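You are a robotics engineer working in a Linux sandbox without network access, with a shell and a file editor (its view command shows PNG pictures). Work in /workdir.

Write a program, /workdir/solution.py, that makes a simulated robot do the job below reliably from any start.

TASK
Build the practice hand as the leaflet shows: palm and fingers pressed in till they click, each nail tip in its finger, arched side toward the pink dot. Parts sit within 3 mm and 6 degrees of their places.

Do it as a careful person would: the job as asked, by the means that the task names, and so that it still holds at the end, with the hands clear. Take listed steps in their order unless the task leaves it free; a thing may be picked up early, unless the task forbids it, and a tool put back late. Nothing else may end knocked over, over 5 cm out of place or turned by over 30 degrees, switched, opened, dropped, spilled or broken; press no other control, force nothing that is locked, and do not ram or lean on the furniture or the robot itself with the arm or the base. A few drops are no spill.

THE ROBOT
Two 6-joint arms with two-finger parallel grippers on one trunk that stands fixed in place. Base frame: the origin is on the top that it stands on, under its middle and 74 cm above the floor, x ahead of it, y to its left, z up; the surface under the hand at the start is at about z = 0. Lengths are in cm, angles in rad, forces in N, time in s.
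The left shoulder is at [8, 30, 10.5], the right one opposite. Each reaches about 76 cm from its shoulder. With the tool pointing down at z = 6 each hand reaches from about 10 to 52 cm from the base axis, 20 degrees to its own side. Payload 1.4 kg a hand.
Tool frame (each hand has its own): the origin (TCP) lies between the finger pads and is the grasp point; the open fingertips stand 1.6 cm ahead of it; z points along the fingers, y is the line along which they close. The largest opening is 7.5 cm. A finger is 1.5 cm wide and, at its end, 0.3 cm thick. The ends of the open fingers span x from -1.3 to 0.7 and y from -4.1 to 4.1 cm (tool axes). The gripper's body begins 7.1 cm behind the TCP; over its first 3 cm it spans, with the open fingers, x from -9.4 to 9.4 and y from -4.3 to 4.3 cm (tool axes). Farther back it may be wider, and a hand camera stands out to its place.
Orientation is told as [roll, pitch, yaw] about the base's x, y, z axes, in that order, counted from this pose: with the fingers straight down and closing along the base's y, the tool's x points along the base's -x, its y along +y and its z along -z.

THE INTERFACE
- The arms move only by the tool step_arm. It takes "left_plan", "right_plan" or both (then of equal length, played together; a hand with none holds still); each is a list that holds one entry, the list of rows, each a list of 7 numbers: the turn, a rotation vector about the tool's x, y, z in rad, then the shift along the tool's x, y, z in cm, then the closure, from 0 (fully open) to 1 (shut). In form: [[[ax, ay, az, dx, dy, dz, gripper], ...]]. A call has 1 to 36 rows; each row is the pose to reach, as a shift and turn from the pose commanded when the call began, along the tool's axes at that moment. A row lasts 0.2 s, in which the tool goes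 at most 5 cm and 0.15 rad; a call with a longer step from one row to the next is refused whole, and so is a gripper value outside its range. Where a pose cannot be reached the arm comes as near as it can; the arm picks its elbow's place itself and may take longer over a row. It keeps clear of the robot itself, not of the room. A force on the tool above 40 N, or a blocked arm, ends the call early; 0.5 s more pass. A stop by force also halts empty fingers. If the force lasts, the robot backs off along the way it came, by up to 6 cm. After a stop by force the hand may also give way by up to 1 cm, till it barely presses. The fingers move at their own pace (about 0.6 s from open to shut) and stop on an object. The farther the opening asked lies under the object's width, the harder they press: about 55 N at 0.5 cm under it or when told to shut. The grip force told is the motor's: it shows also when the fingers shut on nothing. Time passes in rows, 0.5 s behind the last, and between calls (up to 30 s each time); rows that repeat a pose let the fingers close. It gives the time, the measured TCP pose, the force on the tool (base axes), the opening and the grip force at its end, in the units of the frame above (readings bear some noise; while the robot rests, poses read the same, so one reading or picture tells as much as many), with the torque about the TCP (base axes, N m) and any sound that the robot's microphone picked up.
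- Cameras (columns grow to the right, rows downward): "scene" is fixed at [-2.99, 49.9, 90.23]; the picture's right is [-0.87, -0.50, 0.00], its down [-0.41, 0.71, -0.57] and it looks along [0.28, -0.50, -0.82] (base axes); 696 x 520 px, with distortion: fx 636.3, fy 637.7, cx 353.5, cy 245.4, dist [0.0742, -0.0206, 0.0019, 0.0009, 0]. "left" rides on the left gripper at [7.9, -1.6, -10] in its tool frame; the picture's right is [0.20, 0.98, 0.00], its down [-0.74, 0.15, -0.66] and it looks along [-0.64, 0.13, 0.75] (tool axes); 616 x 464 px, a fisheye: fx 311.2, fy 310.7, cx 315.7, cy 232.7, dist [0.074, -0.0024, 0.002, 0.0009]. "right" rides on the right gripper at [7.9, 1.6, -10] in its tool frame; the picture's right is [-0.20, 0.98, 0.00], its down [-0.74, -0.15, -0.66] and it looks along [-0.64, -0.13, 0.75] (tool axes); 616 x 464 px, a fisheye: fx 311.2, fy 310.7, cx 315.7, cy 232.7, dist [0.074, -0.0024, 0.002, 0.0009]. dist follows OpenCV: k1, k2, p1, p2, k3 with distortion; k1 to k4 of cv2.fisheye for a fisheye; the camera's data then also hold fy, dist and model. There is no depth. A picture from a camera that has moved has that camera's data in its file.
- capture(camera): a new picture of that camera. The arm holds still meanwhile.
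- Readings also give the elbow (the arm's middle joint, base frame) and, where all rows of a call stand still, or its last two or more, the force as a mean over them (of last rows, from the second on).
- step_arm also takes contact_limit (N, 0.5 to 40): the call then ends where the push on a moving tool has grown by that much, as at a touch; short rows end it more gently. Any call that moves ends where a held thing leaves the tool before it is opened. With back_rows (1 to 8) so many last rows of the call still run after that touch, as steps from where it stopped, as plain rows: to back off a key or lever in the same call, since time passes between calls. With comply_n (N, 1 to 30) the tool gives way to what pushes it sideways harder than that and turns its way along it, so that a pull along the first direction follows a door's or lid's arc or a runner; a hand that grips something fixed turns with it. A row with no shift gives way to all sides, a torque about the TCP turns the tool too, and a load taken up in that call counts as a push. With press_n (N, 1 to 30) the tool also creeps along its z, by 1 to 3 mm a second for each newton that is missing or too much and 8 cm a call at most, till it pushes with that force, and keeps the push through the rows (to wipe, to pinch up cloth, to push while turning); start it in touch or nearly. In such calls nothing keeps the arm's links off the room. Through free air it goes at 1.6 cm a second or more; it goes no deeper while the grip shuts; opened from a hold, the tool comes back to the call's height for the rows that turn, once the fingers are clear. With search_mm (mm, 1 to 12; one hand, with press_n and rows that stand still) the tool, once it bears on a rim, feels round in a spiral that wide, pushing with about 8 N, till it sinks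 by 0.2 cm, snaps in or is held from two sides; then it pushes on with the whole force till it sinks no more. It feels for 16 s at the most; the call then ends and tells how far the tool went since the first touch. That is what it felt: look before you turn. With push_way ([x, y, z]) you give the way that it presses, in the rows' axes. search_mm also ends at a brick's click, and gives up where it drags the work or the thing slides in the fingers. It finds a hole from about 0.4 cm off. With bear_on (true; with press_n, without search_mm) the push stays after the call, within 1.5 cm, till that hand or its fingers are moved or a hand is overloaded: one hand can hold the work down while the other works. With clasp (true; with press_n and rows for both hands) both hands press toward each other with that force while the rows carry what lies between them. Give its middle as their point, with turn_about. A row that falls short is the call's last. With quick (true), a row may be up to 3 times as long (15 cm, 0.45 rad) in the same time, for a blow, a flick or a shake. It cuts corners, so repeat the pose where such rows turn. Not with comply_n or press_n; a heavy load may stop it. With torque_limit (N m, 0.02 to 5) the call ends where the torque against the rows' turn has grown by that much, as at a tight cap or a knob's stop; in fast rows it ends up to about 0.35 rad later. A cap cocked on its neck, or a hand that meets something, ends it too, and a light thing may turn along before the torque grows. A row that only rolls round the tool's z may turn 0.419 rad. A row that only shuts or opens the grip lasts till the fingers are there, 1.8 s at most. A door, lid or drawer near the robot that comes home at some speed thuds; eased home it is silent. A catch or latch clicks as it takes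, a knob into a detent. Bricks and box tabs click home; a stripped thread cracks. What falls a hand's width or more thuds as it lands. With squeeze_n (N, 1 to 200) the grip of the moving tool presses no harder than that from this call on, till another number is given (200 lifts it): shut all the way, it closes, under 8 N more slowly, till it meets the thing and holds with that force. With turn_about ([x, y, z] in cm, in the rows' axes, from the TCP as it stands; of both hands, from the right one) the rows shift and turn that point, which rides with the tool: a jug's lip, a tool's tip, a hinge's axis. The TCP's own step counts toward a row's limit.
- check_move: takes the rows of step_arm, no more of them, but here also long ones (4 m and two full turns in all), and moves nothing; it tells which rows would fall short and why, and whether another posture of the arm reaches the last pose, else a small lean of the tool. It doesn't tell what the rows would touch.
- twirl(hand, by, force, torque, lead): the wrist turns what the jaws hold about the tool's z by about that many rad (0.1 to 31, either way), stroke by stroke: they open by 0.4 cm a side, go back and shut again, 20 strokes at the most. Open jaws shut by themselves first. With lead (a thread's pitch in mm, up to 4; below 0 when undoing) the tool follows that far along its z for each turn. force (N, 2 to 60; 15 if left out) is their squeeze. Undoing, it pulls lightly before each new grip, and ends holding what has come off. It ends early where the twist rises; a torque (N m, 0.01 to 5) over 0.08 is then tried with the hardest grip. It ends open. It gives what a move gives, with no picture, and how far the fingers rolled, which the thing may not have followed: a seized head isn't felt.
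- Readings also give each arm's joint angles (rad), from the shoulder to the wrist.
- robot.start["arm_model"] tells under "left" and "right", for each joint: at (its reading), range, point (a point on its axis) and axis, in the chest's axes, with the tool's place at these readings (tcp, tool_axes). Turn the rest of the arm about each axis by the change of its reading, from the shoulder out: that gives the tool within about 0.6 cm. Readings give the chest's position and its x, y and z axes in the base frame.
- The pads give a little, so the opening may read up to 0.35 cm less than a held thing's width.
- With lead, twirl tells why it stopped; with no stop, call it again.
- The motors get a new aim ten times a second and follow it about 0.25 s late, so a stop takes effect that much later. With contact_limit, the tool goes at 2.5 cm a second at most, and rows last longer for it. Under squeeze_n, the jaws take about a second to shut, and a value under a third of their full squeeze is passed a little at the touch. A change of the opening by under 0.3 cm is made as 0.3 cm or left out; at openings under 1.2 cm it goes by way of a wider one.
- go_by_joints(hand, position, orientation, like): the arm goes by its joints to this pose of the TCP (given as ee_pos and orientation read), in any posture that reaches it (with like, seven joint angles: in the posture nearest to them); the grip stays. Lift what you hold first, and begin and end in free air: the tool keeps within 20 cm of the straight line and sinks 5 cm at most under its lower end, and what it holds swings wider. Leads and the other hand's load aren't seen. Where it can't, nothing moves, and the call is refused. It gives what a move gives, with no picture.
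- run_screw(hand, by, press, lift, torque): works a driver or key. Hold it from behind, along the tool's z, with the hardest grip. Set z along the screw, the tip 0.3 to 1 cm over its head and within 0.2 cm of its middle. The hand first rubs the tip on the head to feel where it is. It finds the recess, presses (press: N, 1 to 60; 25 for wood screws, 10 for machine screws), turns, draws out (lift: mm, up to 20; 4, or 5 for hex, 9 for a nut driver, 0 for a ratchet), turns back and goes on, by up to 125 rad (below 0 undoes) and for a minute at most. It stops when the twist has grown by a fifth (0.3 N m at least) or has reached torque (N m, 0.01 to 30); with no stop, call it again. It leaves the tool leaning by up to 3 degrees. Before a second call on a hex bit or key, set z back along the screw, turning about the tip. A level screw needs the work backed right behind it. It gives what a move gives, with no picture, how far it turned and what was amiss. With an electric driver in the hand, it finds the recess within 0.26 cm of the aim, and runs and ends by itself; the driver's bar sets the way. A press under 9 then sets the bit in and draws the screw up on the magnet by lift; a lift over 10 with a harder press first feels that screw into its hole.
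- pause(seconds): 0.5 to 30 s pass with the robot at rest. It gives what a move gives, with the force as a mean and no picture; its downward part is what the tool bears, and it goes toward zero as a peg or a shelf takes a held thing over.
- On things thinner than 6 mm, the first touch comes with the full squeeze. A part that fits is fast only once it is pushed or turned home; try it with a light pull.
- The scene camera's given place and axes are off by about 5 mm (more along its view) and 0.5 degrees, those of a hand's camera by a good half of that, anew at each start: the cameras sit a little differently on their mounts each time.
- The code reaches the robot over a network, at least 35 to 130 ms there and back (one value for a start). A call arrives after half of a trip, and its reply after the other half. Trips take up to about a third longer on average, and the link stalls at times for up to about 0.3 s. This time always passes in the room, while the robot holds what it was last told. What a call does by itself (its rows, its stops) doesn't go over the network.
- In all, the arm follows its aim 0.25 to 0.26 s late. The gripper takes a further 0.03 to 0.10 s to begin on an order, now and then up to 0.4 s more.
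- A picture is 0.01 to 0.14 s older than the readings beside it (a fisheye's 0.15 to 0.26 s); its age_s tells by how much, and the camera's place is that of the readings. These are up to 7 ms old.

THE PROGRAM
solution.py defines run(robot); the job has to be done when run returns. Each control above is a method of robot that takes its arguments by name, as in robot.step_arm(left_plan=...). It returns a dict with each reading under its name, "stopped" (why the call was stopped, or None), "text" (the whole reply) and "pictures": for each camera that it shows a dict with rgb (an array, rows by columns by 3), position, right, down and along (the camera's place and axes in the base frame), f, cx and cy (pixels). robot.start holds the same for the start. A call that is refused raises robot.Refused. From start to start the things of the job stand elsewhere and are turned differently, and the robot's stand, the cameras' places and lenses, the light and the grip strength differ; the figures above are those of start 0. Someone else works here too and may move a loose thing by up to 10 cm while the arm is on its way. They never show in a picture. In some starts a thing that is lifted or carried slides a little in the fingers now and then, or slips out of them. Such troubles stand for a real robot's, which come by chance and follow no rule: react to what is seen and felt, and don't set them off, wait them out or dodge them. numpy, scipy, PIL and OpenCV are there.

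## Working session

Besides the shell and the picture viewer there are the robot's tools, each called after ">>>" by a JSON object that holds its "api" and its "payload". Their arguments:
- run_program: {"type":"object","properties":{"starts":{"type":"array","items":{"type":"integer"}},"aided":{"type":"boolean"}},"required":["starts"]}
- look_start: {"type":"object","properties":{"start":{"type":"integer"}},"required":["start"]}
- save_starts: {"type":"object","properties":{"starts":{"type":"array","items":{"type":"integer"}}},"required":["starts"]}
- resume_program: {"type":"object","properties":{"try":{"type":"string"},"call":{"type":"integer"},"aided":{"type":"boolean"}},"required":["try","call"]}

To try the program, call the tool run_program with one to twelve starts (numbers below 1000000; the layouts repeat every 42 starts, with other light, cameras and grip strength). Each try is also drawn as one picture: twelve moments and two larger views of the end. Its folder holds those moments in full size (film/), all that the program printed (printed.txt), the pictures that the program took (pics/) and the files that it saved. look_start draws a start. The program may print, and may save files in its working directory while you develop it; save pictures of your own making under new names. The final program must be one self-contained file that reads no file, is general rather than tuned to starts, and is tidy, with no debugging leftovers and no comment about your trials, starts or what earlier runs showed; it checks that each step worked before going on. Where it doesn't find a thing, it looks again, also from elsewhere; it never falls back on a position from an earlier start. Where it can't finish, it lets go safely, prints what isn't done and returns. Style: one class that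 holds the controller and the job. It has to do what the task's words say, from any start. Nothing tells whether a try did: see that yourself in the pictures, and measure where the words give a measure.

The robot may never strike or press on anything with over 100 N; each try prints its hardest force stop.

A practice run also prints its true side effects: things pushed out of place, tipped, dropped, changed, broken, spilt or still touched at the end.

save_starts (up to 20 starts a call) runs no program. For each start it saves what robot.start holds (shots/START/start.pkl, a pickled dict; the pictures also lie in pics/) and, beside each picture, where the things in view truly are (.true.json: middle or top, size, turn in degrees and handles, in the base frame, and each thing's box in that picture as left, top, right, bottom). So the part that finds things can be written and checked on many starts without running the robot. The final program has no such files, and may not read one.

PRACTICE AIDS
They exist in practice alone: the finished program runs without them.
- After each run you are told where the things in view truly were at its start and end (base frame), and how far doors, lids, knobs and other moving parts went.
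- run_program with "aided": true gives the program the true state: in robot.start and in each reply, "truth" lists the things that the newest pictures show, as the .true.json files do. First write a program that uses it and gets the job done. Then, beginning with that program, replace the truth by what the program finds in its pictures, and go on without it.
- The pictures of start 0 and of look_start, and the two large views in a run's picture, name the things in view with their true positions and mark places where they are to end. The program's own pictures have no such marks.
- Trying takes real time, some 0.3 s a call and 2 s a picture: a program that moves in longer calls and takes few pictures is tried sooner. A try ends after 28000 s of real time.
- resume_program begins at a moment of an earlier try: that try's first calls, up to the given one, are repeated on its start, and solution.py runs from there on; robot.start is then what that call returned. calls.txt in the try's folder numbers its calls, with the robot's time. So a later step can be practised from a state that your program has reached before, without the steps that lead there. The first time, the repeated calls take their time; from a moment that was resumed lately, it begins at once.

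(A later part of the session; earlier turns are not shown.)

```bash
cd /workdir/dev; cat p50_control.py
```

```text
# ---------------------------------------------------------------- the robot and its job

# What an arm's readings leave out, joint by joint: a fixed offset, give under torque, slack and a
# rest that changes with posture; then the shift and turn of its base. Means and deviations.
ARM_ERROR = np.array([[0] * 6, [1, 1, 0.5, 3, 5, 1], [-2.2, 0, 0, -0.2, 0, -1], [0] * 6, [0] * 6]) / 1000
ARM_DOUBT = np.array([[20, 25, 30, 35, 35, 35], [0.5, 0.5, 0.5, 1.5, 2, 1], [0.8] * 6, [1.5, 1.5, 1.5, 3, 3, 3],
                      [800, 800, 800, 15, 15, 15]]) / 1000
FRICTION_LAG = np.array([[5, 5, 5, 7, 7, 10], [0, 1.7, 1.9, 7, 7, 0]]) / 1000  # rad unloaded, and per N m
PICTURE_DOUBT = np.array([0.012] * 3 + [0.002] * 3)
EMPTY = 0.07  # jaws that shut further hold nothing
HANDOVER_COST, TRIES, CLEAR_MARGIN = 2.5, 18, 10
HALF_TURN = pose(rz(np.pi))
GRIP_FORCES, TOP_FORCES, LONGEST_LEAD = (10, 15, 19, 23, 27), (15, 20, 24, 28, 32, 36), 24.0
UNSEATED = np.diag(np.square([0.05, 0.05, 0.2, 0.05, 0.05, 0.05]))
JARRED = np.diag(np.square([0.1, 0.1, 0.35, 0.22, 0.15, 0.1]))
SLIGHT = np.diag(np.square([0.1, 0.1, 0.02, 0.01, 0.01, 0.02]))


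class Trouble(Exception):
    """A step went wrong, and is to be tried again; a grave one counts as several tries."""

    def __init__(self, text, weight=1):
        super().__init__(text)
        self.weight = weight


class HandBuilder:
    """Drives both arms, keeps an estimate of where everything is, and builds the practice hand."""

    def __init__(self, robot):
        self.robot, self.rng = robot, np.random.default_rng(0)
        self.spread = np.zeros((0, 0))  # covariance of all that is estimated
        self.arms, self.things, self.cameras = {}, {}, {}
        for hand in SIDE:
            arm = SimpleNamespace(name=hand, error=ARM_ERROR.copy(), slot=self.new_slot(ARM_DOUBT.ravel()),
                                  q=None, aim=None, closure=0.0, opening=FULL_OPENING, held=None, hold=None,
                                  synced=False, friction=np.outer([-1, 1], np.ones(6)), lead=np.zeros(6))
            self.arms[hand] = arm
            self.cameras[hand] = self.new_body(hand, None, arm, nominal_mount(hand), [0.25] * 3 + [0.004] * 3)
        for name, shape in KINDS.items():
            self.things[name] = self.new_body(name, shape)
        for name, (rack, T) in RACKED.items():
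            self.put(self.things[name], self.things[rack], T, IN_SEAT)
        self.unseen = [LOW_THINGS, LEAFLET_ZONE, *CORNER_WALLS]  # what may stand in the way, for all that is known
        self.shunned = []  # hands and tool poses at which something went wrong
        self.sounds, self.fit = [], None
        self.lenses = robot.start["pictures"]
        self.gains = {name: np.ones(3) for name in self.cameras}
        self.read(robot.start)

    # ------------------------------------------------------------ the estimate

    def new_slot(self, doubt):
        size = len(self.spread)
        self.spread = np.pad(self.spread, (0, len(doubt)))
        self.spread[size:, size:] = np.diag(np.square(doubt))
        return slice(size, size + len(doubt))

    def new_body(self, name, kind, parent=None, T=None, doubt=(0,) * 6):
        """Something with a pose T on its parent (a body, an arm or the table); None while it isn't found."""
        return SimpleNamespace(name=name, kind=kind, parent=parent, T=T, slot=self.new_slot(doubt),
                               last=OPEN_TABLE, merit=0.0, arched=np.inf, sure=False, may_have_rolled=False, fell=False,
                               maybe_seated=False, clicked=False, pushed=0, unseen=0, missed=0, home=False)

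    def put(self, body, parent, T, doubt):
        """Sets a body anew; its doubt is six deviations or a covariance, in its own frame."""
        body.parent, body.T = parent, T
        self.spread[body.slot] = self.spread[:, body.slot] = 0
        self.loosen(body, doubt)

    def loosen(self, body, doubt):
        self.spread[body.slot, body.slot] += doubt if np.ndim(doubt) == 2 else np.diag(np.square(doubt))

    def reframe(self, body, T):
        """Takes a body to lie at T from where it was thought to lie, as surely as before."""
        into = adjoint(inv(T))
        body.T, self.spread = body.T @ T, self.spread.copy()
        self.spread[body.slot] = into @ self.spread[body.slot]
        self.spread[:, body.slot] = self.spread[:, body.slot] @ into.T

    def lay(self, body, T, far, turned, rolled=0.01, tilted=0.004):
        """Sets a body on the table, unsure by `far` along it, `turned` about the upright, `rolled` about its own z."""
        into = np.kron(np.eye(2), T[:3, :3].T)
        doubt = into @ np.diag(np.square([far, far, 4 * tilted, tilted, tilted, turned])) @ into.T
        doubt[5, 5] += rolled ** 2
        self.put(body, None, T, doubt)

    def lose(self, thing):
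        """Gives up a thing's place; one that fell just over its rack may have dropped back into it."""
        thing.last, held = self.where(thing)[:3, 3], self.is_arm(thing.parent)
        thing.parent, thing.T, thing.sure, thing.home, thing.fell = None, None, False, False, True
        for rack in self.racks_near(shift(*thing.last)):
            name, T = RACKED.get(thing.name, (None, np.eye(4)))
            rack.sure = False
            if held and rack.name == name and norm((self.where(rack) @ T)[:3, 3] - thing.last) < 4:
                self.put(thing, rack, T, IN_SEAT)

    def racks_near(self, T):
        return [rack for rack in self.found()
                if self.is_rack(rack) and distance(placed(rack.kind.prisms, self.where(rack))[0], T[:3, 3] * [1, 1, 0]) < 7]

    def is_arm(self, body):
        return any(body is arm for arm in self.arms.values())

    @staticmethod
    def is_rack(body):
        return body is not None and body.name.endswith("rack")

    def other(self, arm):
        return self.arms[OTHER[arm.name]]

    @staticmethod
    def error_terms(arm, q, lag):
        ones = np.ones_like(q)
        return np.stack([ones, weight_torque(arm.name, q) - STIFFNESS * lag, ones * np.tanh(lag / 0.004), ones], -2)

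    def true_joints(self, arm, q, lag=0.0):
        return q + (self.error_terms(arm, q, lag) * arm.error[:4]).sum(-2)

    @staticmethod
    def base_error(arm):
        base = shift(*shoulder(arm.name))
        return base @ nudge(arm.error[4]) @ inv(base)

    def tool_pose(self, arm, q, lag=0.0):
        return self.base_error(arm) @ fk(arm.name, self.true_joints(arm, q, lag))

    def joints_for(self, arm, T, lag=0.0):
        """The joint readings at which the tool truly stands at T."""
        q = ik(arm.name, inv(self.base_error(arm)) @ T)
        return q - (self.error_terms(arm, q - arm.error[0], lag) * arm.error[:4]).sum(-2)

    def where(self, body):
        if body is None:
            return np.eye(4)
        if self.is_arm(body):
            return self.tool_pose(body, body.q, body.aim - body.q)
        return self.where(body.parent) @ body.T

    def sway(self, body):
        """How a body moves in the base frame with each estimated number."""
        if body is None:
            return np.zeros((6, len(self.spread)))
        if self.is_arm(body):
            rates, lag = self.sway(None), body.aim - body.q
            joints = jacobian(body.name, self.true_joints(body, body.q, lag), np.zeros(3))
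            rates[:, body.slot] = np.hstack([joints * term for term in self.error_terms(body, body.q, lag)]
                                            + [adjoint(shift(*shoulder(body.name)))])
            return rates
        rates = self.sway(body.parent)
        rates[:, body.slot] += adjoint(self.where(body))
        return rates

    def relative_sway(self, body, reference):
        return adjoint(inv(self.where(body))) @ (self.sway(body) - self.sway(reference))

    def correct(self, change):
        for arm in self.arms.values():
            arm.error = arm.error + change[arm.slot].reshape(5, 6)
        for body in [*self.cameras.values(), *self.things.values()]:
            if body.T is not None:
                body.T = body.T @ nudge(change[body.slot])

    def memory(self):
        return (self.spread.copy(), [(arm, arm.error) for arm in self.arms.values()],
                [(body, body.T) for body in [*self.cameras.values(), *self.things.values()]])

    def recall(self, memory):
        self.spread = memory[0].copy()
        for arm, error in memory[1]:
            arm.error = error
        for body, T in memory[2]:
            body.T = T

    def found(self):
        return [thing for thing in self.things.values() if self.is_found(thing)]

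    def is_found(self, body):
        return body is None or self.is_arm(body) or (body.T is not None and self.is_found(body.parent))

    # ------------------------------------------------------------ seeing

    def capture(self, name):
        return self.develop(name, self.robot.capture(camera=name)["pictures"][name])

    def develop(self, name, pic):
        soft = cv2.GaussianBlur(pic["rgb"].astype(np.float32), (0, 0), 0.6) * self.gains[name].astype(np.float32)
        return dict(pic, name=name, soft=soft, grain=grain(soft))

    def stage(self, pic):
        """Lists in a picture all that is expected in it, in the camera's frame."""
        into = inv(self.where(self.cameras[pic["name"]]))
        shapes = [(arm, gripper_mesh(arm.opening)) for arm in self.arms.values()]
        shapes += [(thing, thing.kind.mesh) for thing in self.found()]
        pic["items"] = [SimpleNamespace(body=body, mesh=mesh, T=into @ self.where(body), pic=pic)
                        for body, mesh in shapes]
        balls = [self.arm_balls(arm, arm.q)[JAW_BALLS:] for arm in self.arms.values() if arm.name != pic["name"]]
        pic["balls"] = carried(into, np.vstack(balls + [filled(ROBOT_BODY[:2])]))
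        return pic["items"]

    def match(self, pics, bodies, moved_by=None):
        """Fits bodies to pictures that were taken as the robot now stands; the estimate stays as it is."""
        items = [item for pic in pics for item in self.stage(pic) if any(item.body is body for body in bodies)
                 and in_picture(pic, project(pic, app(item.T, item.mesh.corners[::3]))).any()]
        fit = SimpleNamespace(pics=pics, items=items, change=np.zeros(len(self.spread)), gained=0.0, strain=0.0)
        if items:
            A = np.vstack([self.relative_sway(item.body, self.cameras[item.pic["name"]]) for item in items])
            shared = self.spread @ A.T
            spread = A @ shared + np.diag(np.tile(PICTURE_DOUBT ** 2, len(items)))
            expected = np.zeros(len(A)) if moved_by is None else -A @ moved_by
            motions, weight = fit_items(items, expected, spread)
            pull = np.linalg.solve(spread, motions - expected)
            fit.change, fit.strain = shared @ pull - (0 if moved_by is None else moved_by), pull @ (motions - expected)
            fit.gained = shared @ np.linalg.solve(np.eye(len(A)) + weight @ spread, weight) @ shared.T
        return fit

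    def accept(self, fit):
        self.correct(fit.change)
        self.spread = self.spread - fit.gained
        self.spread = (self.spread + self.spread.T) / 2

    # ------------------------------------------------------------ free space

    def arm_balls(self, arm, q, openings=None):
        gripper = gripper_balls(arm.name, *(openings or [arm.opening]))
        q, base = self.true_joints(arm, q), self.base_error(arm)
        links = link_balls(arm.name, q)
        links[..., :3] = links[..., :3] @ base[:3, :3].T + base[:3, 3]
        return np.concatenate([carried(base @ fk(arm.name, q), gripper), links], -2)

    def rides_on(self, body, carrier):
        return body is carrier or (body is not None and not self.is_arm(body) and self.rides_on(body.parent, carrier))

    def obstacles(self, arm, ignore=()):
        things = [t for t in self.found() if not self.rides_on(t, arm) and not any(t is i for i in ignore)]
        return FIXTURES + self.unseen + [s for thing in things for s in placed(thing.kind.prisms, self.where(thing))]

    def room(self, arm, q, ignore=(), openings=None, partner=None):
        """The gap that postures leave to the table, the things and the robot itself, both truly and as it reads."""
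        other = self.other(arm)
        jaws, body, links = np.split(self.arm_balls(arm, q, openings), [-LINK_BALLS - BODY_BALLS, -LINK_BALLS], -2)
        if arm.held is not None and not any(arm.held is i for i in ignore):
            jaws = np.concatenate([carried(self.tool_pose(arm, q) @ arm.held.T, arm.held.kind.balls), jaws], -2)
        balls = np.concatenate([jaws, np.concatenate([body, links[..., 4:, :]], -2) + [0, 0, 0, 0.7]], -2)
        partner = self.arm_balls(other, other.q) if partner is None else partner
        read = carried(fk(arm.name, q), np.vstack([jaw_balls(max(openings or [arm.opening]))[::5], gripper_balls(arm.name)]))
        return np.min([gap_to_table(balls), gap_to_prisms(balls, self.obstacles(arm, ignore), 3.0), gap_to_balls(balls, partner, 3.0),
                       gap_to_own_arm(np.concatenate([jaws[..., ::5, :], body], -2), links),
                       gap_to_own_arm(read, link_balls(arm.name, q)), gap_to_prisms(read, KEEP_OUT, 3.0),
                       gap_to_balls(read, link_balls(other.name, other.q)[:2], 4.8) - 1.8], 0)

    # ------------------------------------------------------------ moving

    def read(self, reply):
        self.reply = reply
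        self.sounds += re.findall("snap|pop|thud", str(reply.get("heard")))
        for hand, arm in self.arms.items():
            R = Rotation.from_euler("xyz", reply[hand + "_orientation"]).as_matrix() @ DOWN
            q, arm.opening = ik(hand, pose(R, reply[hand + "_ee_pos"])), reply[hand + "_grip_width"]
            if arm.q is not None:
                keep, rest = np.exp(-max(norm(q - arm.q) - 0.004, 0) / 0.8), np.arange(18, 24) + arm.slot.start
                arm.error[3] *= keep
                self.spread[rest] *= keep
                self.spread[:, rest] *= keep
                self.spread[rest, rest] += (1 - keep ** 2) * ARM_DOUBT[3] ** 2
            arm.q = q
            if not arm.synced:
                arm.aim, arm.lead = q, np.zeros(6)
        return reply

    def sync(self, arm):
        """Gives the arm its present pose as its aim, so that later rows count from a known pose."""
        T = fk(arm.name, arm.q)
        try:
            reply = self.robot.go_by_joints(hand=arm.name, position=T[:3, 3].tolist(),
                                            orientation=Rotation.from_matrix(T[:3, :3] @ DOWN).as_euler("xyz").tolist())
        except self.robot.Refused:
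            return
        arm.aim, arm.synced = arm.q, not reply["stopped"]
        self.other(arm).synced &= arm.synced
        self.read(reply)

    def play(self, aims, **options):
        """Sends rows of joint aims, by hand; tells whether all of them were played."""
        for hand in aims:
            if not self.arms[hand].synced:
                self.sync(self.arms[hand])
        aims = {hand: self.short_rows(self.arms[hand], rows) for hand, rows in aims.items()}
        count = max(len(rows) for rows in aims.values())
        for first in range(0, count, 36):
            plans = {}
            for hand, rows in aims.items():
                arm = self.arms[hand]
                rows = rows[np.minimum(np.arange(first, min(first + 36, count)), len(rows) - 1)]
                steps = twist(inv(fk(hand, arm.aim)) @ fk(hand, rows))
                plans[hand + "_plan"] = [np.c_[steps[:, 3:], steps[:, :3], np.full(len(rows), arm.closure)].tolist()]
                arm.aim = rows[-1]
            try:
                reply = self.robot.step_arm(**plans, **options)
            except self.robot.Refused as refusal:
                for hand in aims:
                    self.arms[hand].synced = False
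                raise Trouble(f"a move was refused: {refusal}")
            whole = not reply["stopped"] and not any(re.search("out of reach|leant on", key) and hand in key
                                                     for key in reply for hand in aims)
            for hand, arm in self.arms.items():  # a stop resets the aims of both hands
                arm.synced &= whole if hand in aims else not reply["stopped"]
            self.read(reply)
            self.check_holds()
            if not whole:
                return False
        return True

    def check_holds(self):
        stopped = str(self.reply["stopped"])
        for arm in self.arms.values():
            part = arm.held
            if part is not None and (arm.opening < EMPTY or ("left the tool" in stopped and f"({arm.name} " in stopped)):
                arm.held = arm.hold = None
                if part.parent is arm:
                    self.lose(part)
                    raise Trouble(f"the {part.name} slipped out of the {arm.name} hand")

    @staticmethod
    def short_rows(arm, rows):
        """Splits the rows that would step too far."""
        rows = np.vstack([arm.aim, rows])
        T = fk(arm.name, rows)
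        steps = twist(inv(T[:-1]) @ T[1:])
        sizes = np.maximum(norm(steps[:, :3]) / 4.9, norm(steps[:, 3:]) / 0.147)
        parts = np.where(sizes < 1, 1, np.ceil(1.3 * sizes)).astype(int)
        return np.vstack([np.linspace(a, b, n + 1)[1:] for a, b, n in zip(rows, rows[1:], parts)])

    @staticmethod
    def paced(arm, way, pace):
        """Rows along a way through joint space, easing in and out; at pace 1 they are nearly the longest allowed."""
        way = np.vstack([way[:1]] + [between(a, b, 0.02) for a, b in zip(way, way[1:])])
        T = fk(arm.name, way)
        steps = twist(inv(T[:-1]) @ T[1:])
        costs = np.max([norm(steps[:, :3]) / 4.2, norm(steps[:, 3:]) / 0.125, abs(np.diff(way, axis=0)).max(1) / 0.16], 0)
        marks = np.r_[0, np.cumsum(costs + 1e-9)]
        count = int(np.ceil(marks[-1] / pace)) + 2
        speeds = np.minimum(np.minimum(np.arange(1, count + 1), np.arange(count, 0, -1)) * 0.5, 1)
        speeds[[0, -1]] = 0.35
        at = np.cumsum(speeds) / speeds.sum() * marks[-1]
        return np.stack([np.interp(at, marks, joint) for joint in way.T], -1)

    @staticmethod
    def lags(arm, q):
        """How far friction holds each joint back on its way down and on its way up."""
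        return arm.friction * (FRICTION_LAG[0] + FRICTION_LAG[1] * abs(weight_torque(arm.name, q)))

    def led(self, arm, rows):
        """Aims that run ahead of the wanted joint angles by what friction holds each joint back."""
        aims, last = [], arm.q
        arm.lead = np.clip(arm.aim - arm.q, *self.lags(arm, arm.q))
        for q in rows:
            arm.lead = np.clip(arm.lead + 6 * (q - last), *self.lags(arm, q))
            aims.append(q + arm.lead)
            last = q
        return aims

    def follow(self, ways, pace=1.0, hold=2, learn=True):
        """Takes arms from where they are along ways through joint space; if hindered, they back off."""
        aims, moving, tracks = {}, {}, {}
        for hand, way in ways.items():
            arm = self.arms[hand]
            if not arm.synced:
                self.sync(arm)
            way = np.vstack([arm.q, way])
            moving[hand], tracks[hand] = way[-1] - way[-2], self.paced(arm, way, pace)
            rows = self.led(arm, tracks[hand])
            aims[hand] = rows + rows[-1:] * hold
        whole = self.play(aims)
        for hand in () if whole else ways:
            reached = norm(tracks[hand] - self.arms[hand].q).argmin()
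            self.play({hand: tracks[hand][reached::-1][:int(5 / pace)]})
        for hand in ways if whole and learn else ():
            arm = self.arms[hand]
            seen = np.clip(abs(arm.friction) * (arm.aim - arm.q) / self.lags(arm, arm.q), 0.3, 2)
            for friction, share, sign in zip(arm.friction, seen, (-1, 1)):
                friction += 0.2 * (sign * share - friction) * (sign * moving[hand] > 0.03)
        return whole

    def rest_postures(self, arm):
        s = SIDE[arm.name]
        return np.array([[yaw * s, q2, q3, q4, 0, 0] for yaw in (0.5, 0, -0.5)
                         for q2, q3, q4 in ((-0.5, 1.6, 1.0), (0.0, 1.1, 1.2))])

    def route(self, arm, goal):
        ends = self.tool_pose(arm, np.array([arm.q, goal]))
        exits = self.joints_for(arm, np.vstack([shift(0, 0, up) @ ends @ shift(0, 0, -back)
                                                for up, back in ((0, 4), (0, 8), (4, 0), (8, 0), (5, 5))]))
        vias = np.vstack([exits[margin(exits) > 0.05], self.rest_postures(arm)])
        return find_route(arm.q, goal, lambda q: self.room(arm, q), vias, self.rng)

    def park(self, arm):
        rest = self.rest_postures(arm)[0]
        if abs(arm.q - rest).max() > 0.05:
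            way, other = self.route(arm, rest), self.other(arm)
            if way is None and other.held is None:
                clear = self.route(other, self.rest_postures(other)[0])
                way = clear and self.follow({other.name: clear}) and self.route(arm, rest)
            if not way or not self.follow({arm.name: way}, hold=0, learn=False):
                raise Trouble(f"the {arm.name} arm can't go to its rest")

    def travel(self, arm, goal, onward=()):
        """Takes an arm to a posture; the other makes way if it stands near that or the onward postures."""
        other = self.other(arm)
        if margin(goal) < -0.01 or self.room(arm, goal, partner=NOBODY) < -0.1:
            raise Trouble(f"no room for the {arm.name} arm")
        balls = self.arm_balls(arm, np.vstack([goal, *onward]))
        if other.held is None and gap_to_balls(balls, self.arm_balls(other, other.q)).min() < 2.5:
            self.park(other)
        way = self.route(arm, goal)
        if way is None and other.held is None:
            self.park(other)
            way = self.route(arm, goal)
        if way is None:
            raise Trouble(f"no free way for the {arm.name} arm")
        if not self.follow({arm.name: way}):
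            self.shunned.append((arm, self.tool_pose(arm, goal)))
            raise Trouble(f"the {arm.name} arm was stopped: {self.reply['stopped']}")

    def line(self, arm, *corners):
        """Joint angles that take the tool straight from pose to pose, beginning where it is."""
        poses = [self.where(arm)]
        for corner in corners:
            start, step = poses[-1], twist(inv(poses[-1]) @ corner)
            count = 1 + int(norm(step[:3]) / 0.5 + norm(step[3:]) / 0.05)
            poses += list(start @ nudge(np.linspace(0, 1, count + 1)[1:, None] * step))
        return np.clip(self.joints_for(arm, np.array(poses[1:])), LOW, HIGH)

    def glide(self, arm, *corners, pace=0.2):
        if not self.follow({arm.name: self.line(arm, *corners)}, pace, learn=False):
            raise Trouble(f"the {arm.name} arm didn't get all the way")

    def ready_jaws(self, arm, opening):
        """Opens or shuts empty jaws where they meet nothing."""
        if abs(opening - arm.opening) > 0.2:
            if self.room(arm, arm.q, openings=list(np.linspace(arm.opening, opening, 4))) < 0.8:
                self.park(arm)
            self.set_jaws(arm, opening)

    def set_jaws(self, arm, opening):
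        arm.closure = float(np.clip(1 - opening / FULL_OPENING, 0, 1))
        self.play({arm.name: [arm.aim] * 2})
```

```bash
cd /workdir/dev; cat p57_find.py; cat b_drop.py; cat dev.py; cat whole.py
```

```text
    # ------------------------------------------------------------ finding

    def hidden(self, pic, points, near, support=None):
        """Pixels of points, and which of them are out of sight, far off or over 14 cm from `near`."""
        eye = self.where(self.cameras[pic["name"]])
        balls = [self.arm_balls(arm, arm.q)[:JAW_BALLS if arm.name == pic["name"] else None] for arm in self.arms.values()]
        balls += [carried(self.where(t), t.kind.balls) for t in self.found() if t is not support] + [filled(ROBOT_BODY)]
        balls = carried(inv(eye), np.vstack(balls) + [0, 0, 0, 0.35]).astype(np.float32)
        local = app(inv(eye), points).astype(np.float32)
        pixels = project(pic, local)
        hidden = ~in_picture(pic, pixels) | (local[:, 2] < 1) | (norm(local) > 2 * eye[2, 3])
        if near is not None:
            hidden |= norm((points - near)[:, :2]) > 14
        if support is not None:
            hidden |= distance(placed(support.kind.prisms, self.where(support))[0], points) > 4
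        for k in np.array_split(np.flatnonzero(~hidden), 20):
            hidden[k] = behind_balls(local[k], balls)
        return pixels, hidden

    def flattened(self, pic, near, support):
        """A picture laid flat on the table or on a support's top: the height, the colours and which cells show."""
        level = 0.0 if support is None else 2 * support.kind.prisms[0].half[2]
        pixels, hidden = self.hidden(pic, np.stack(grid(TABLE_X, TABLE_Y, [level]), -1), near, support)
        shape = len(TABLE_X), len(TABLE_Y)
        return level, sample(pic["soft"], pixels.reshape(*shape, 2)), ~hidden.reshape(shape)

    def supports(self):
        return [thing for thing in self.found() if thing.name in SUPPORTS]

    def lay_found(self, thing, T, far, turned):
        solids = [placed(support.kind.prisms, self.where(support))[0] for support in self.supports()]
        leaning = thing.fell and gap_to_prisms(carried(T, thing.kind.balls), solids) < 0.4
        self.lay(thing, T, far, turned, 0.01 if thing.kind.slot is None else 2.5 * turned, 0.15 if leaning else 0.004)
        thing.may_have_rolled, thing.arched = thing.kind.rolls, 0.0 if thing.kind.tamps else np.inf

    def settled(self, thing, T, eye):
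        """The pose in which a thing that shows at T from `eye` rests on the table, or leans on a support's edge."""
        middle = app(T, thing.kind.balls[:, :3]).mean(0)
        tilts = np.stack(grid(np.linspace(-0.6, 0.6, 25), np.linspace(-0.6, 0.6, 25), [0]), -1)
        poses = shift(*middle) @ pose(rexp(tilts)) @ shift(*-middle) @ T
        corners, floors = app(poses, thing.kind.mesh.corners[::2]), 0.0
        for support in self.supports():
            solid = placed(support.kind.prisms, self.where(support))[0]
            over = distance(solid, corners * [1, 1, 0] + solid.half[2] * Z) < -0.1
            floors = np.maximum(floors, 2 * solid.half[2] * over)
        lifts = (floors - corners[..., 2]).max(-1)
        k = (lifts + 0.3 * norm(tilts)).argmin()
        return shift(*lifts[k] * (eye - middle) / (eye - middle)[2]) @ poses[k]

    def sightings(self, pic, thing, maps):
        """Where a thing may be in a picture: the merit, the quality of its outline, the thing and its pose."""
        eye, tried, finds = self.where(self.cameras[pic["name"]])[:3, 3], [], []
        for level, colours, shown in maps:
            signs = (evidence(colours, thing.kind.tone) * shown).astype(np.float32)
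            tried += [(score, shift(0, 0, level) @ T, False) for score, T in candidates(signs, thing.kind, eye - level * Z)]
        if thing.name == "stand":
            tried = [(score, self.toward_dot(pic, T), False) for score, T, _ in tried[:3]]
        for score, T, _ in tried * thing.fell:
            leaning = self.settled(thing, T, eye)
            tried += [(score, leaning, True)] * int(leaning[2, :3] @ T[2, :3] < np.cos(0.07))
        for score, T, leans in tried:
            if T is not None:
                self.lay_found(thing, T, 0.3, 0.12)
                family = self.family(thing)
                fit = self.match([pic], family)
                quality = np.mean([self.quality(fit, thing), self.quality(fit, *family)])
                T = T @ nudge(fit.change[thing.slot])
                finds.append((score + 2 * quality, quality, thing, self.settled(thing, T, eye) if leans else T))
        thing.T = None
        return finds

    def toward_dot(self, pic, T):
        """Turns a pose of the stand to where its pink dot shows; None if it doesn't."""
        poses = T @ pose(rz(np.radians(range(0, 360, 3))))
        pixels = project(pic, app(inv(self.where(self.cameras[pic["name"]])) @ poses, oval(0.5, 0.9, 1.37, 0, -4.42, 8)))
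        pink = (likeness(sample(pic["soft"], pixels), PINK) * in_picture(pic, pixels)).mean(1)
        return None if pink.max() < 0.4 else poses[pink.argmax() * (pink[0] < 0.6 * pink.max())]

    def check_dot(self, pic, stand):
        turned = self.toward_dot(pic, stand.T)
        if turned is not None and not np.allclose(turned, stand.T):
            print('   dot', fmt(twist(inv(stand.T) @ turned)))  # DEV
            self.reframe(stand, inv(stand.T) @ turned)
            self.loosen(stand, 0.1 * np.eye(6)[5])

    def search(self, pic, things, near=None):
        """Looks for things on the table in a picture, all over it or within 14 cm of a point.

        Earlier finds vie with the new ones, unless the picture shows their place from near by.
        """
        self.snapshot([pic], things, near, None)  # DEV
        before, finds = [thing.T if thing.parent is None else None for thing in things], []
        for thing in things:
            thing.T, thing.sure = None, False
        maps = [self.flattened(pic, near, support) for support in [None] + self.supports() * any(t.fell for t in things)]
        for thing, last in zip(things, before):
            if last is not None and (near is None or self.hidden(pic, app(last, thing.kind.balls[:, :3]), near)[1].mean() > 0.3):
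                finds.append((thing.merit * (near is None), 1.0, thing, last))
            finds += self.sightings(pic, thing, maps if thing.fell else maps[:1])
        for merit, quality, thing, T in sorted(finds, key=lambda find: -find[0]):
            taken = [s for other in self.found() for s in placed(other.kind.prisms, self.where(other))]
            if thing.T is None and quality > 0.58 and gap_to_prisms(carried(T, thing.kind.balls), taken) > -0.4:
                self.lay_found(thing, T, 0.4, 0.05)
                thing.merit = merit
        self.searched(pic, things, finds)  # DEV

    def search_leaflet(self, pic):
        """The leaflet is a printed sheet behind the stand; it leans back from an edge with bare table before it."""
        self.snapshot([pic], 'leaflet')  # DEV
        light, green = np.log(pic["soft"].mean(-1) + 15), greenness(pic["soft"])
        printed = cv2.blur((abs(cv2.GaussianBlur(light, (0, 0), 2.5) - light) > 0.1).astype(np.float32), (31, 31))
        signs = np.dstack([(1 - green) * np.clip(15 * printed - 0.3, -0.3, 1) - green, green]).astype(np.float32)
        x, up = grid(np.linspace(-20, 20, 7), [0.8, 4, 9, 15])
        sheet = np.c_[x, np.outer(up, [np.sin(0.47), np.cos(0.47)])]
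        border = np.vstack([np.c_[np.linspace(-21, 21, 12), np.full(12, -1.0), np.zeros(12)],
                            [[x, y, 0] for x in (-22.5, 22.5) for y in (0, 1, 2)]])
        into, best = inv(self.where(self.cameras[pic["name"]])), np.array([0, 19, 0])
        for spans, counts in (([48, 15, 0.45], (49, 31, 19)), ([2, 1.5, 0.06], (11, 11, 11))):
            places = best + np.stack(grid(*[np.linspace(-span, span, n) for span, n in zip(spans, counts)]), -1)
            poses, scores = self.things["stand"].T @ pose(rz(places[:, 2]), places * [1, 1, 0]), 0
            for layer, points in enumerate((sheet, border)):
                pixels = project(pic, app(into @ poses, points))
                scores = scores + (sample(signs, pixels)[..., layer] * in_picture(pic, pixels)).mean(1)
            scores *= unit(inv(into @ poses)[:, :3, 3]) @ rx(-0.47) @ Y < -0.4
            best = places[scores.argmax()]
        return scores.max(), poses[scores.argmax()]

    def find_leaflet(self):
        best = (0.0, self.things["stand"].T @ shift(20, 20, 0))
        for arm in [self.arms["right"], self.arms["left"]] * 2:
            points = app(best[1], np.stack(grid([-23, -10, 10, 23], [0], [0, 10]), -1))
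            if self.watch(arm, points, (32, 48), (0.3, 0.9), prefer=lambda ways: -ways @ best[1][:3, 1]):
                self.settle()
                pic = self.capture(arm.name)
                best = max(best, self.search_leaflet(pic), key=lambda find: find[0])
                self.leaflet_seen(pic, best)  # DEV
            self.park(arm)
            if best[0] > 1.6:
                break
        if best[0] > 1.2:
            self.lay(self.things["leaflet"], best[1], 1.0, 0.04)
            self.unseen = [s for s in self.unseen if s is not LEAFLET_ZONE]

    def look_at(self, points, reach, dips, ignore=(), prefer=None):
        """A picture of some points by the nearest free hand that can see them; None if none can."""
        for arm in sorted(self.arms.values(), key=lambda arm: norm(points.mean(0) - shoulder(arm.name))):
            if arm.held is None:
                self.park(self.other(arm))
                self.ready_jaws(arm, max(arm.opening, 3.0))
                if self.watch(arm, points, reach, dips, ignore, prefer=prefer):
                    self.settle()
                    return self.capture(arm.name)
        return None

    def hunt(self, things, first):
        """Looks over the table from one place after another, beginning near a point, till things are found."""
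        spots = sorted(np.stack(grid([14.0, 34, 54], [-36.0, -12, 12, 36], [0]), -1), key=lambda spot: norm(spot - first))
        views = [(first * [1, 1, 0], 10, 26)] + [(first * [1, 1, 0], 5, 17)] * 2 * things[0].fell
        for spot, radius, far in views + [(spot, 10, 26) for spot in spots] + views + [(spot, 10, 22) for spot in spots]:
            missing = [thing for thing in things if thing.T is None]
            pic = missing and self.look_at(spot + oval(radius, radius, 0, count=8), (far, far + 10), (0.8, 1.5))
            missing += [t for t in self.found() if t.parent is None and not t.sure and t.kind.tone != GREY
                        and any(t.kind.tone == lost.kind.tone for lost in missing)]
            for group in ([t for t in missing if not t.kind.holds], [t for t in missing if t.kind.holds]):
                if pic and group:
                    self.search(pic, group)

    def confirm(self, pic, part):
        """Whether a picture shows a part, and the rack that it may stand in, where they are thought to be."""
        if not self.is_found(part):
            return False
        family = self.family(part)
        if part.parent is None:
            return self.recognise([pic], part, family, SLIGHT)
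        self.check_way(pic, part.parent)
        return self.recognise([pic], part.parent, family, SLIGHT) and self.recognise([pic], part, family, SLIGHT, [JARRED] * 12)

    def locate(self, part):
        """Makes sure of a part's place from near by, and hunts for it if it isn't there."""
        for attempt in range(6):
            root = part.parent or part
            if not self.is_found(root):
                self.hunt([root], root.last)
            if not self.is_found(root):
                break
            root.last = self.where(root)[:3, 3]
            T, by_its_end = self.where(part), part is root and bool(part.kind.tamps)
            points = np.vstack([app(self.where(thing), thing.kind.balls[:, :3]) for thing in [part] + self.family(part) * (part is not root)])
            pic = self.look_at(points, (16 - 3 * by_its_end, 24 + 3 * attempt), (0.6, 1.4) if part is root else (0.35, 0.8),
                               self.family(part), lambda ways: by_its_end * (2 * abs(ways @ T[:3, 2]) - 0.3 * ways @ T[:3, 2]))
            if pic is None:
                continue
            if part is root or not self.confirm(pic, part):
                twins = [t for t in self.things.values() if t.parent is None and t is not root and t.kind.slot is not None]
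                self.search(pic, [root] + twins * (root.kind.slot is not None and not root.fell), root.last)
                if not self.confirm(pic, part):
                    if attempt >= 2 and part is not root and self.is_found(part):
                        self.lose(part)
                    continue
            root.sure = True
            return self.check_roll(part)
        if part.T is None and part.name in RACKED:  # the next try looks in its rack once more
            rack, T = RACKED[part.name]
            self.put(part, self.things[rack], T, IN_SEAT)
            part.parent.sure = False
        raise Trouble(f"the {part.name} wasn't found", 5)

    def calibrate_arm(self, arm):
        """Learns an arm's errors by looking at the stand from several sides."""
        stand, sides = self.things["stand"], []
        for _ in range(9):
            points = app(self.where(stand), np.vstack([oval(6, 6, 1, count=8), [[0, 0, 7], [0, -4.4, 1.5]]]))
            if len(sides) < 5 and self.watch(arm, points, (20, 30), (0.5, 1.4), [stand], prefer=lambda ways: 2 * np.min(
                    [norm(ways - side) for side in sides or [-Z]], 0)):
                self.settle()
                pic = self.capture(arm.name)
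                self.snapshot([pic], stand, [], 'cal'); self.shots += 1  # DEV
                fit = self.match([pic], [stand])
                self.correct(fit.change)
                again = self.match([pic], [stand], fit.change)
                print('   cal', arm.name, '%.2f %.0f' % (self.quality(again, stand), again.strain))  # DEV
                if self.quality(again, stand) > 0.6:
                    self.accept(again)
                    self.check_dot(pic, stand)
                    sides.append(unit(self.where(self.cameras[arm.name])[:3, 3] - points.mean(0)))
                else:
                    self.correct(-fit.change)
        self.park(arm)

    def survey(self):
        """Calibrates the cameras and the arms, and finds all the things."""
        for hand in SIDE:
            self.balance(self.develop(hand, self.lenses[hand]))
        self.follow({hand: np.vstack([self.line(arm, shift(-3, 0, 5) @ self.where(arm)), self.rest_postures(arm)[0]])
                     for hand, arm in self.arms.items()})
        self.calibrate_cameras()
        stand = self.things["stand"]
        self.hunt([stand], np.array([32.0, 8, 0]))
        if stand.T is None:
            raise Trouble("the stand wasn't found")
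        self.lay(stand, stand.T, 2.5, 0.08)
        self.unseen = [LOW_THINGS, LEAFLET_ZONE, *placed([BACK_WALL], stand.T)]
        for arm in self.arms.values():
            self.park(self.other(arm))
            self.calibrate_arm(arm)
        stand.sure = True
        self.find_leaflet()
        self.hunt([thing for thing in self.things.values() if thing.parent is None and thing.name != "leaflet"], stand.T[:3, 3])
        self.unseen = [s for s in self.unseen if s is not LOW_THINGS]
import sys; sys.path.insert(0,'/workdir/dev')
from dev import *
class B(Dev):
    dropped=(); which=lambda s,n:'nail' in n
    def pick(s,arm,part,hold):
        Dev.pick(s,arm,part,hold)
        if part.name in s.dropped or not s.which(part.name): return
        s.dropped+=(part.name,); r=np.random.default_rng(start_no()*7+len(s.dropped))
        for _ in range(200):
            T=shift(*r.uniform([-5,-5,0],[5,5,9])+r.uniform(0,0.8)*(s.where(s.things['stand'])-s.where(arm))[:3,3]*[1,1,0])@s.where(arm)@pose(rexp(r.normal(0,0.2,3))); q=s.joints_for(arm,T)
            if margin(q)>0.1 and s.room(arm,q)>1.5: break
        s.travel(arm,q); s.lose(part); arm.held=arm.hold=None; s.set_jaws(arm,min(arm.opening+1.5,7.5)); s.settle()
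        raise Trouble('DROPPED')
def job(robot):
    s=B(Counter(robot)); s.survey(); s.checkpoint('survey')
    for name in ['purple nail','yellow nail','teal nail']:
        s.mount(s.things[name])
        s.stand_clear(); s.robot.capture(camera='scene'); t=s.robot.true[name+' tip'][0]; f=s.robot.true['finger rack'][0]
        print('RES',name,s.things[name].home,t['centre'],t['yaw']-f['yaw'],t['tilt'],'t',s.reply['time'])
def run(robot): quiet(lambda: job(robot),0)
from lib import *
from truth import truth
def truth_things(tr):
    "name -> world pose, in my frames"
    out={}; R=lambda t:rz(t['yaw']*d2r); med=[]
    for t in tr:
        n=t['name']; c=np.array(t['centre'],float); flat=pose(R(t),[c[0],c[1],0])
        if n=='hand stand': out['stand']=flat
        elif 'leaflet' in n: out['leaflet']=flat@shift(0,-9.65,0)
        elif 'rack' in n or n=='wrist piece': out[n]=flat
        elif n=='wrist cuff': out['cuff']=flat
        elif n=='palm': out[n]=pose(R(t)@rx(1.655),c)@shift(1.3,0,-4)
        elif n=='thumb': out[n]=pose(R(t)@rx(86*d2r)@rz(.18),c)@shift(.55,0,-2.2)
        elif n=='short finger': out[n]=pose(R(t)@rx(-np.pi/2),c)@shift(0,0,-2.2)
        elif 'nail' in n and 'tip rack' not in out: out['tip rack']=flat@shift(-3.4*(list(NAIL_TONES).index(n.split()[0])-2),0,0)
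    return out
KID={id(k):n for n,k in KINDS.items()}
class Pick(pickle.Pickler):
    def persistent_id(s,o): return KID.get(id(o))
class Unpick(pickle.Unpickler):
    def persistent_load(s,n): return KINDS[n]
def snap(run,n,cls=None):
    d,P,args=Unpick(open(rundir(run)+f'/s{int(n):03d}.pkl','rb')).load(); cls=cls or Quiet; s=cls.__new__(cls); vars(s).update(d); s.snapping=False
    for t in s.things.values(): vars(t).setdefault('missed',0)
    pics=[s.develop(p['name'],dict(p,rgb=cv2.imdecode(p['png'],1))) for p in P]; s.lenses={h:pics[0] for h in SIDE}; return s,pics,args
class Counter:
    def __init__(s,robot,n=0): s.r=robot; s.n=n; s.start=robot.start; s.Refused=robot.Refused; s.true={}
    def __getattr__(s,k):
        f=getattr(s.r,k)
        def g(**kw):
            s.n+=1; r=f(**kw)
            for n in {t['name'] for t in r.get('truth') or ()}: s.true[n]=[t for t in r['truth'] if t['name']==n]
            new={x:r[x] for x in r if x not in s.start and x not in('truth','pictures','text','taken') and 'mean' not in x and 'joints allow' not in x and 'so far' not in x}
            if new or r.get('stopped'): print('      !',s.n,k,r.get('stopped'),new)
            return r
        return g
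class Dev(HandBuilder):
    n=0
    def save_pic(s,pic,tag,**kw):
        d={k:v for k,v in pic.items() if k not in('soft','items','balls')}; cam=s.cameras[pic['name']]
        d.update(tag=tag,eye=s.where(cam),mount=cam.T,gains=s.gains[pic['name']],arms={h:dict(q=a.q,aim=a.aim,opening=a.opening,T=s.where(a)) for h,a in s.arms.items()},things={t.name:s.where(t) for t in s.found()},time=s.reply['time'],**kw)
        pickle.dump(d,open(f'p{s.n:03d}.pkl','wb')); s.n+=1
    shots=0
    def snapshot(s,pics,*args):
        if pics[0] is None or not s.snapping: return
        d={k:v for k,v in vars(s).items() if k not in('robot','fit','lenses','reply')}
        P=[dict({k:v for k,v in p.items() if k not in('soft','items','balls','rgb')},png=cv2.imencode('.png',p['rgb'])[1]) for p in pics]
        with open(f's{s.shots+1:03d}.pkl','wb') as f: Pick(f).dump((d,P,args))
    snapping=True
    def seen(s,pics,fit,body,attempt):
        q=s.quality(fit,body); s.shots+=1
        print(f'      look {s.shots} {body.name[:6]} q{q:.2f} try{attempt} strain {fit.strain:.0f}',' '.join(f'{i.pic["name"][0]}:{i.body.name[:4]}{i.score*100:.0f}/{i.count}' for i in fit.items if i.count>15))
        ims=[]
        for p in pics:
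            c=project(p,app(inv(s.where(s.cameras[p['name']]))@s.where(body),body.kind.mesh.corners)); m=(c.max(0)+c.min(0))/2; r=max((c.max(0)-c.min(0)).max()*0.6,55)
            m=np.clip(m,r if r<230 else 230,[616-min(r,230),464-min(r,230)])
            ims.append(draw(p,fit.items,400,np.r_[m-r,m+r],f'{s.shots} {p["name"]}',rad=10))
        cv2.imwrite(f'l{s.shots:03d}.jpg',sheet(ims,2))
    def overlay(s,pic,text):
        s.shots+=1; items=[i for i in s.stage(pic) if not s.is_arm(i.body)]; cv2.imwrite(f'l{s.shots:03d}.jpg',draw(pic,items,616,[0,0,616,464],f'{s.shots} {text}',rad=8))
    def searched(s,pic,things,finds):
        s.overlay(pic,'search'); out=[]
        for t in things:
            f=sorted([x[:2] for x in finds if x[2] is t])[::-1]
            if f: out.append(t.name[:5]+('+' if t.T is not None else '-')+','.join('%.1f/%.0f'%(a,b*100) for a,b in f[:2]))
        print(f'      search {s.shots}',' '.join(out))
    def leaflet_seen(s,pic,best):
        t=s.things['leaflet']; t.T=best[1]; s.overlay(pic,'leaflet'); t.T=None; print(f'      leaflet {s.shots} {best[0]:.2f}')
    def compare(s,tr):
        W=truth_things(tr); out=[]
        for n,t in s.things.items():
            if t.parent is not None: continue
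            if t.T is None: out.append(n[:5]+':LOST')
            elif n in W:
                c=t.kind.mesh.corners.mean(0); out.append('%s:%.1f,%.0f'%(n[:5],norm(app(t.T,c)-app(W[n],c)),min(norm(rlog((inv(W[n])@t.T@M)[:3,:3])) for M in t.kind.turns)/d2r))
        print('errors',' '.join(out))
    def from_truth(s,tr):
        W=truth_things(tr)
        s.unseen=[]
        for n,k in KINDS.items():
            if n in W: s.lay(s.things[n],W[n],0.3,0.04)
        for n,(rack,T) in RACKED.items():
            if rack in W: s.put(s.things[n],s.things[rack],T,IN_SEAT)
    def checkpoint(s,tag):
        d={k:v for k,v in vars(s).items() if k not in('robot','fit')}; d['calls']=s.robot.n; f=open(f'c_{tag.replace(" ","_")}.pkl','wb'); Pick(f).dump(d); f.close(); print(f'== checkpoint {tag}: call {s.robot.n} t={s.reply["time"]:.0f}',flush=True)
        if tag=='survey': s.compare(truth(start_no()%42))
        elif tag in SEATS and s.robot.true: print('   TRUE',tag,s.true_offset(tag),'stand',s.robot.true['hand stand'][0]['centre'][:2],s.robot.true['hand stand'][0]['yaw'])
    def true_offset(s,n,raw=False):
        T=truth_things(s.robot.true['hand stand'])['stand']; name={'cuff':'wrist cuff','index finger':'medium finger','ring finger':'medium finger','middle finger':'long finger'}.get(n,n+' tip'*('nail' in n))
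        seat=lambda n: np.eye(4) if n=='stand' else seat(SEATS[n].base)@SEATS[n].T
        c=KINDS[n].mesh.corners; c=app(seat(n),(c.max(0)+c.min(0))/2)
        if name not in s.robot.true: return '?'
        t=min(s.robot.true[name],key=lambda t:norm(app(inv(T),t['centre'])-c)); yaw=t['yaw']-s.robot.true['hand stand'][0]['yaw']
        v=np.r_[10*(app(inv(T),t['centre'])-c),(yaw+90)%180-90 if n in('cuff','wrist piece') else (yaw+180)%360-180,min(t['tilt'],180-t['tilt']) if n in('cuff','wrist piece') else t['tilt']]
        return v if raw else '%.0f,%.0f,%.0f/%.0f/%.0f'%tuple(v)
    def verdict(s):
        s.robot.capture(camera='scene'); print(' END',' '.join(n[:3]+':'+s.true_offset(n) for n in SEATS))
        V={n:s.true_offset(n,True) for n in SEATS}; print('ODD',' '.join(n[:3]+':'+s.true_offset(n) for n,v in V.items() if isinstance(v,str) or norm(v[:3])>1.9 or abs(v[3])>3 or v[4]>1))
    @classmethod
    def restore(c,robot,run,tag):
        s=c.__new__(c); d=Unpick(open(rundir(run)+f'/c_{tag.replace(" ","_")}.pkl','rb')).load(); s.robot=Counter(robot,d.pop('calls')); vars(s).update(d)
        for t in s.things.values(): t.kind=KINDS[t.name]
        return s
class Quiet(Dev):
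    def seen(s,pics,fit,body,attempt): s.last=(s.quality(fit,body),attempt,fit)
    def searched(s,pic,things,finds): s.finds=finds
def start_no(): return int(os.getcwd().split('start')[-1])
def quiet(f,keep=14):
    "full log to log.txt, only the gist to stdout"
    import contextlib,traceback
    with open('log.txt','w',buffering=1) as o, contextlib.redirect_stdout(o):
        try: f()
        except Exception: traceback.print_exc(file=o)
    L=open('log.txt').read().splitlines()
    print('\n'.join([l[:110] for l in L if not l.startswith((' ','==','pick','held','errors','shove','R '))][-max(keep,1):]))
import sys; sys.path.insert(0,'/workdir/dev')
from dev import *
def job(robot):
    s=Dev(Counter(robot)); s.build(); s.verdict()
def run(robot):
    quiet(lambda: job(robot),8)
```

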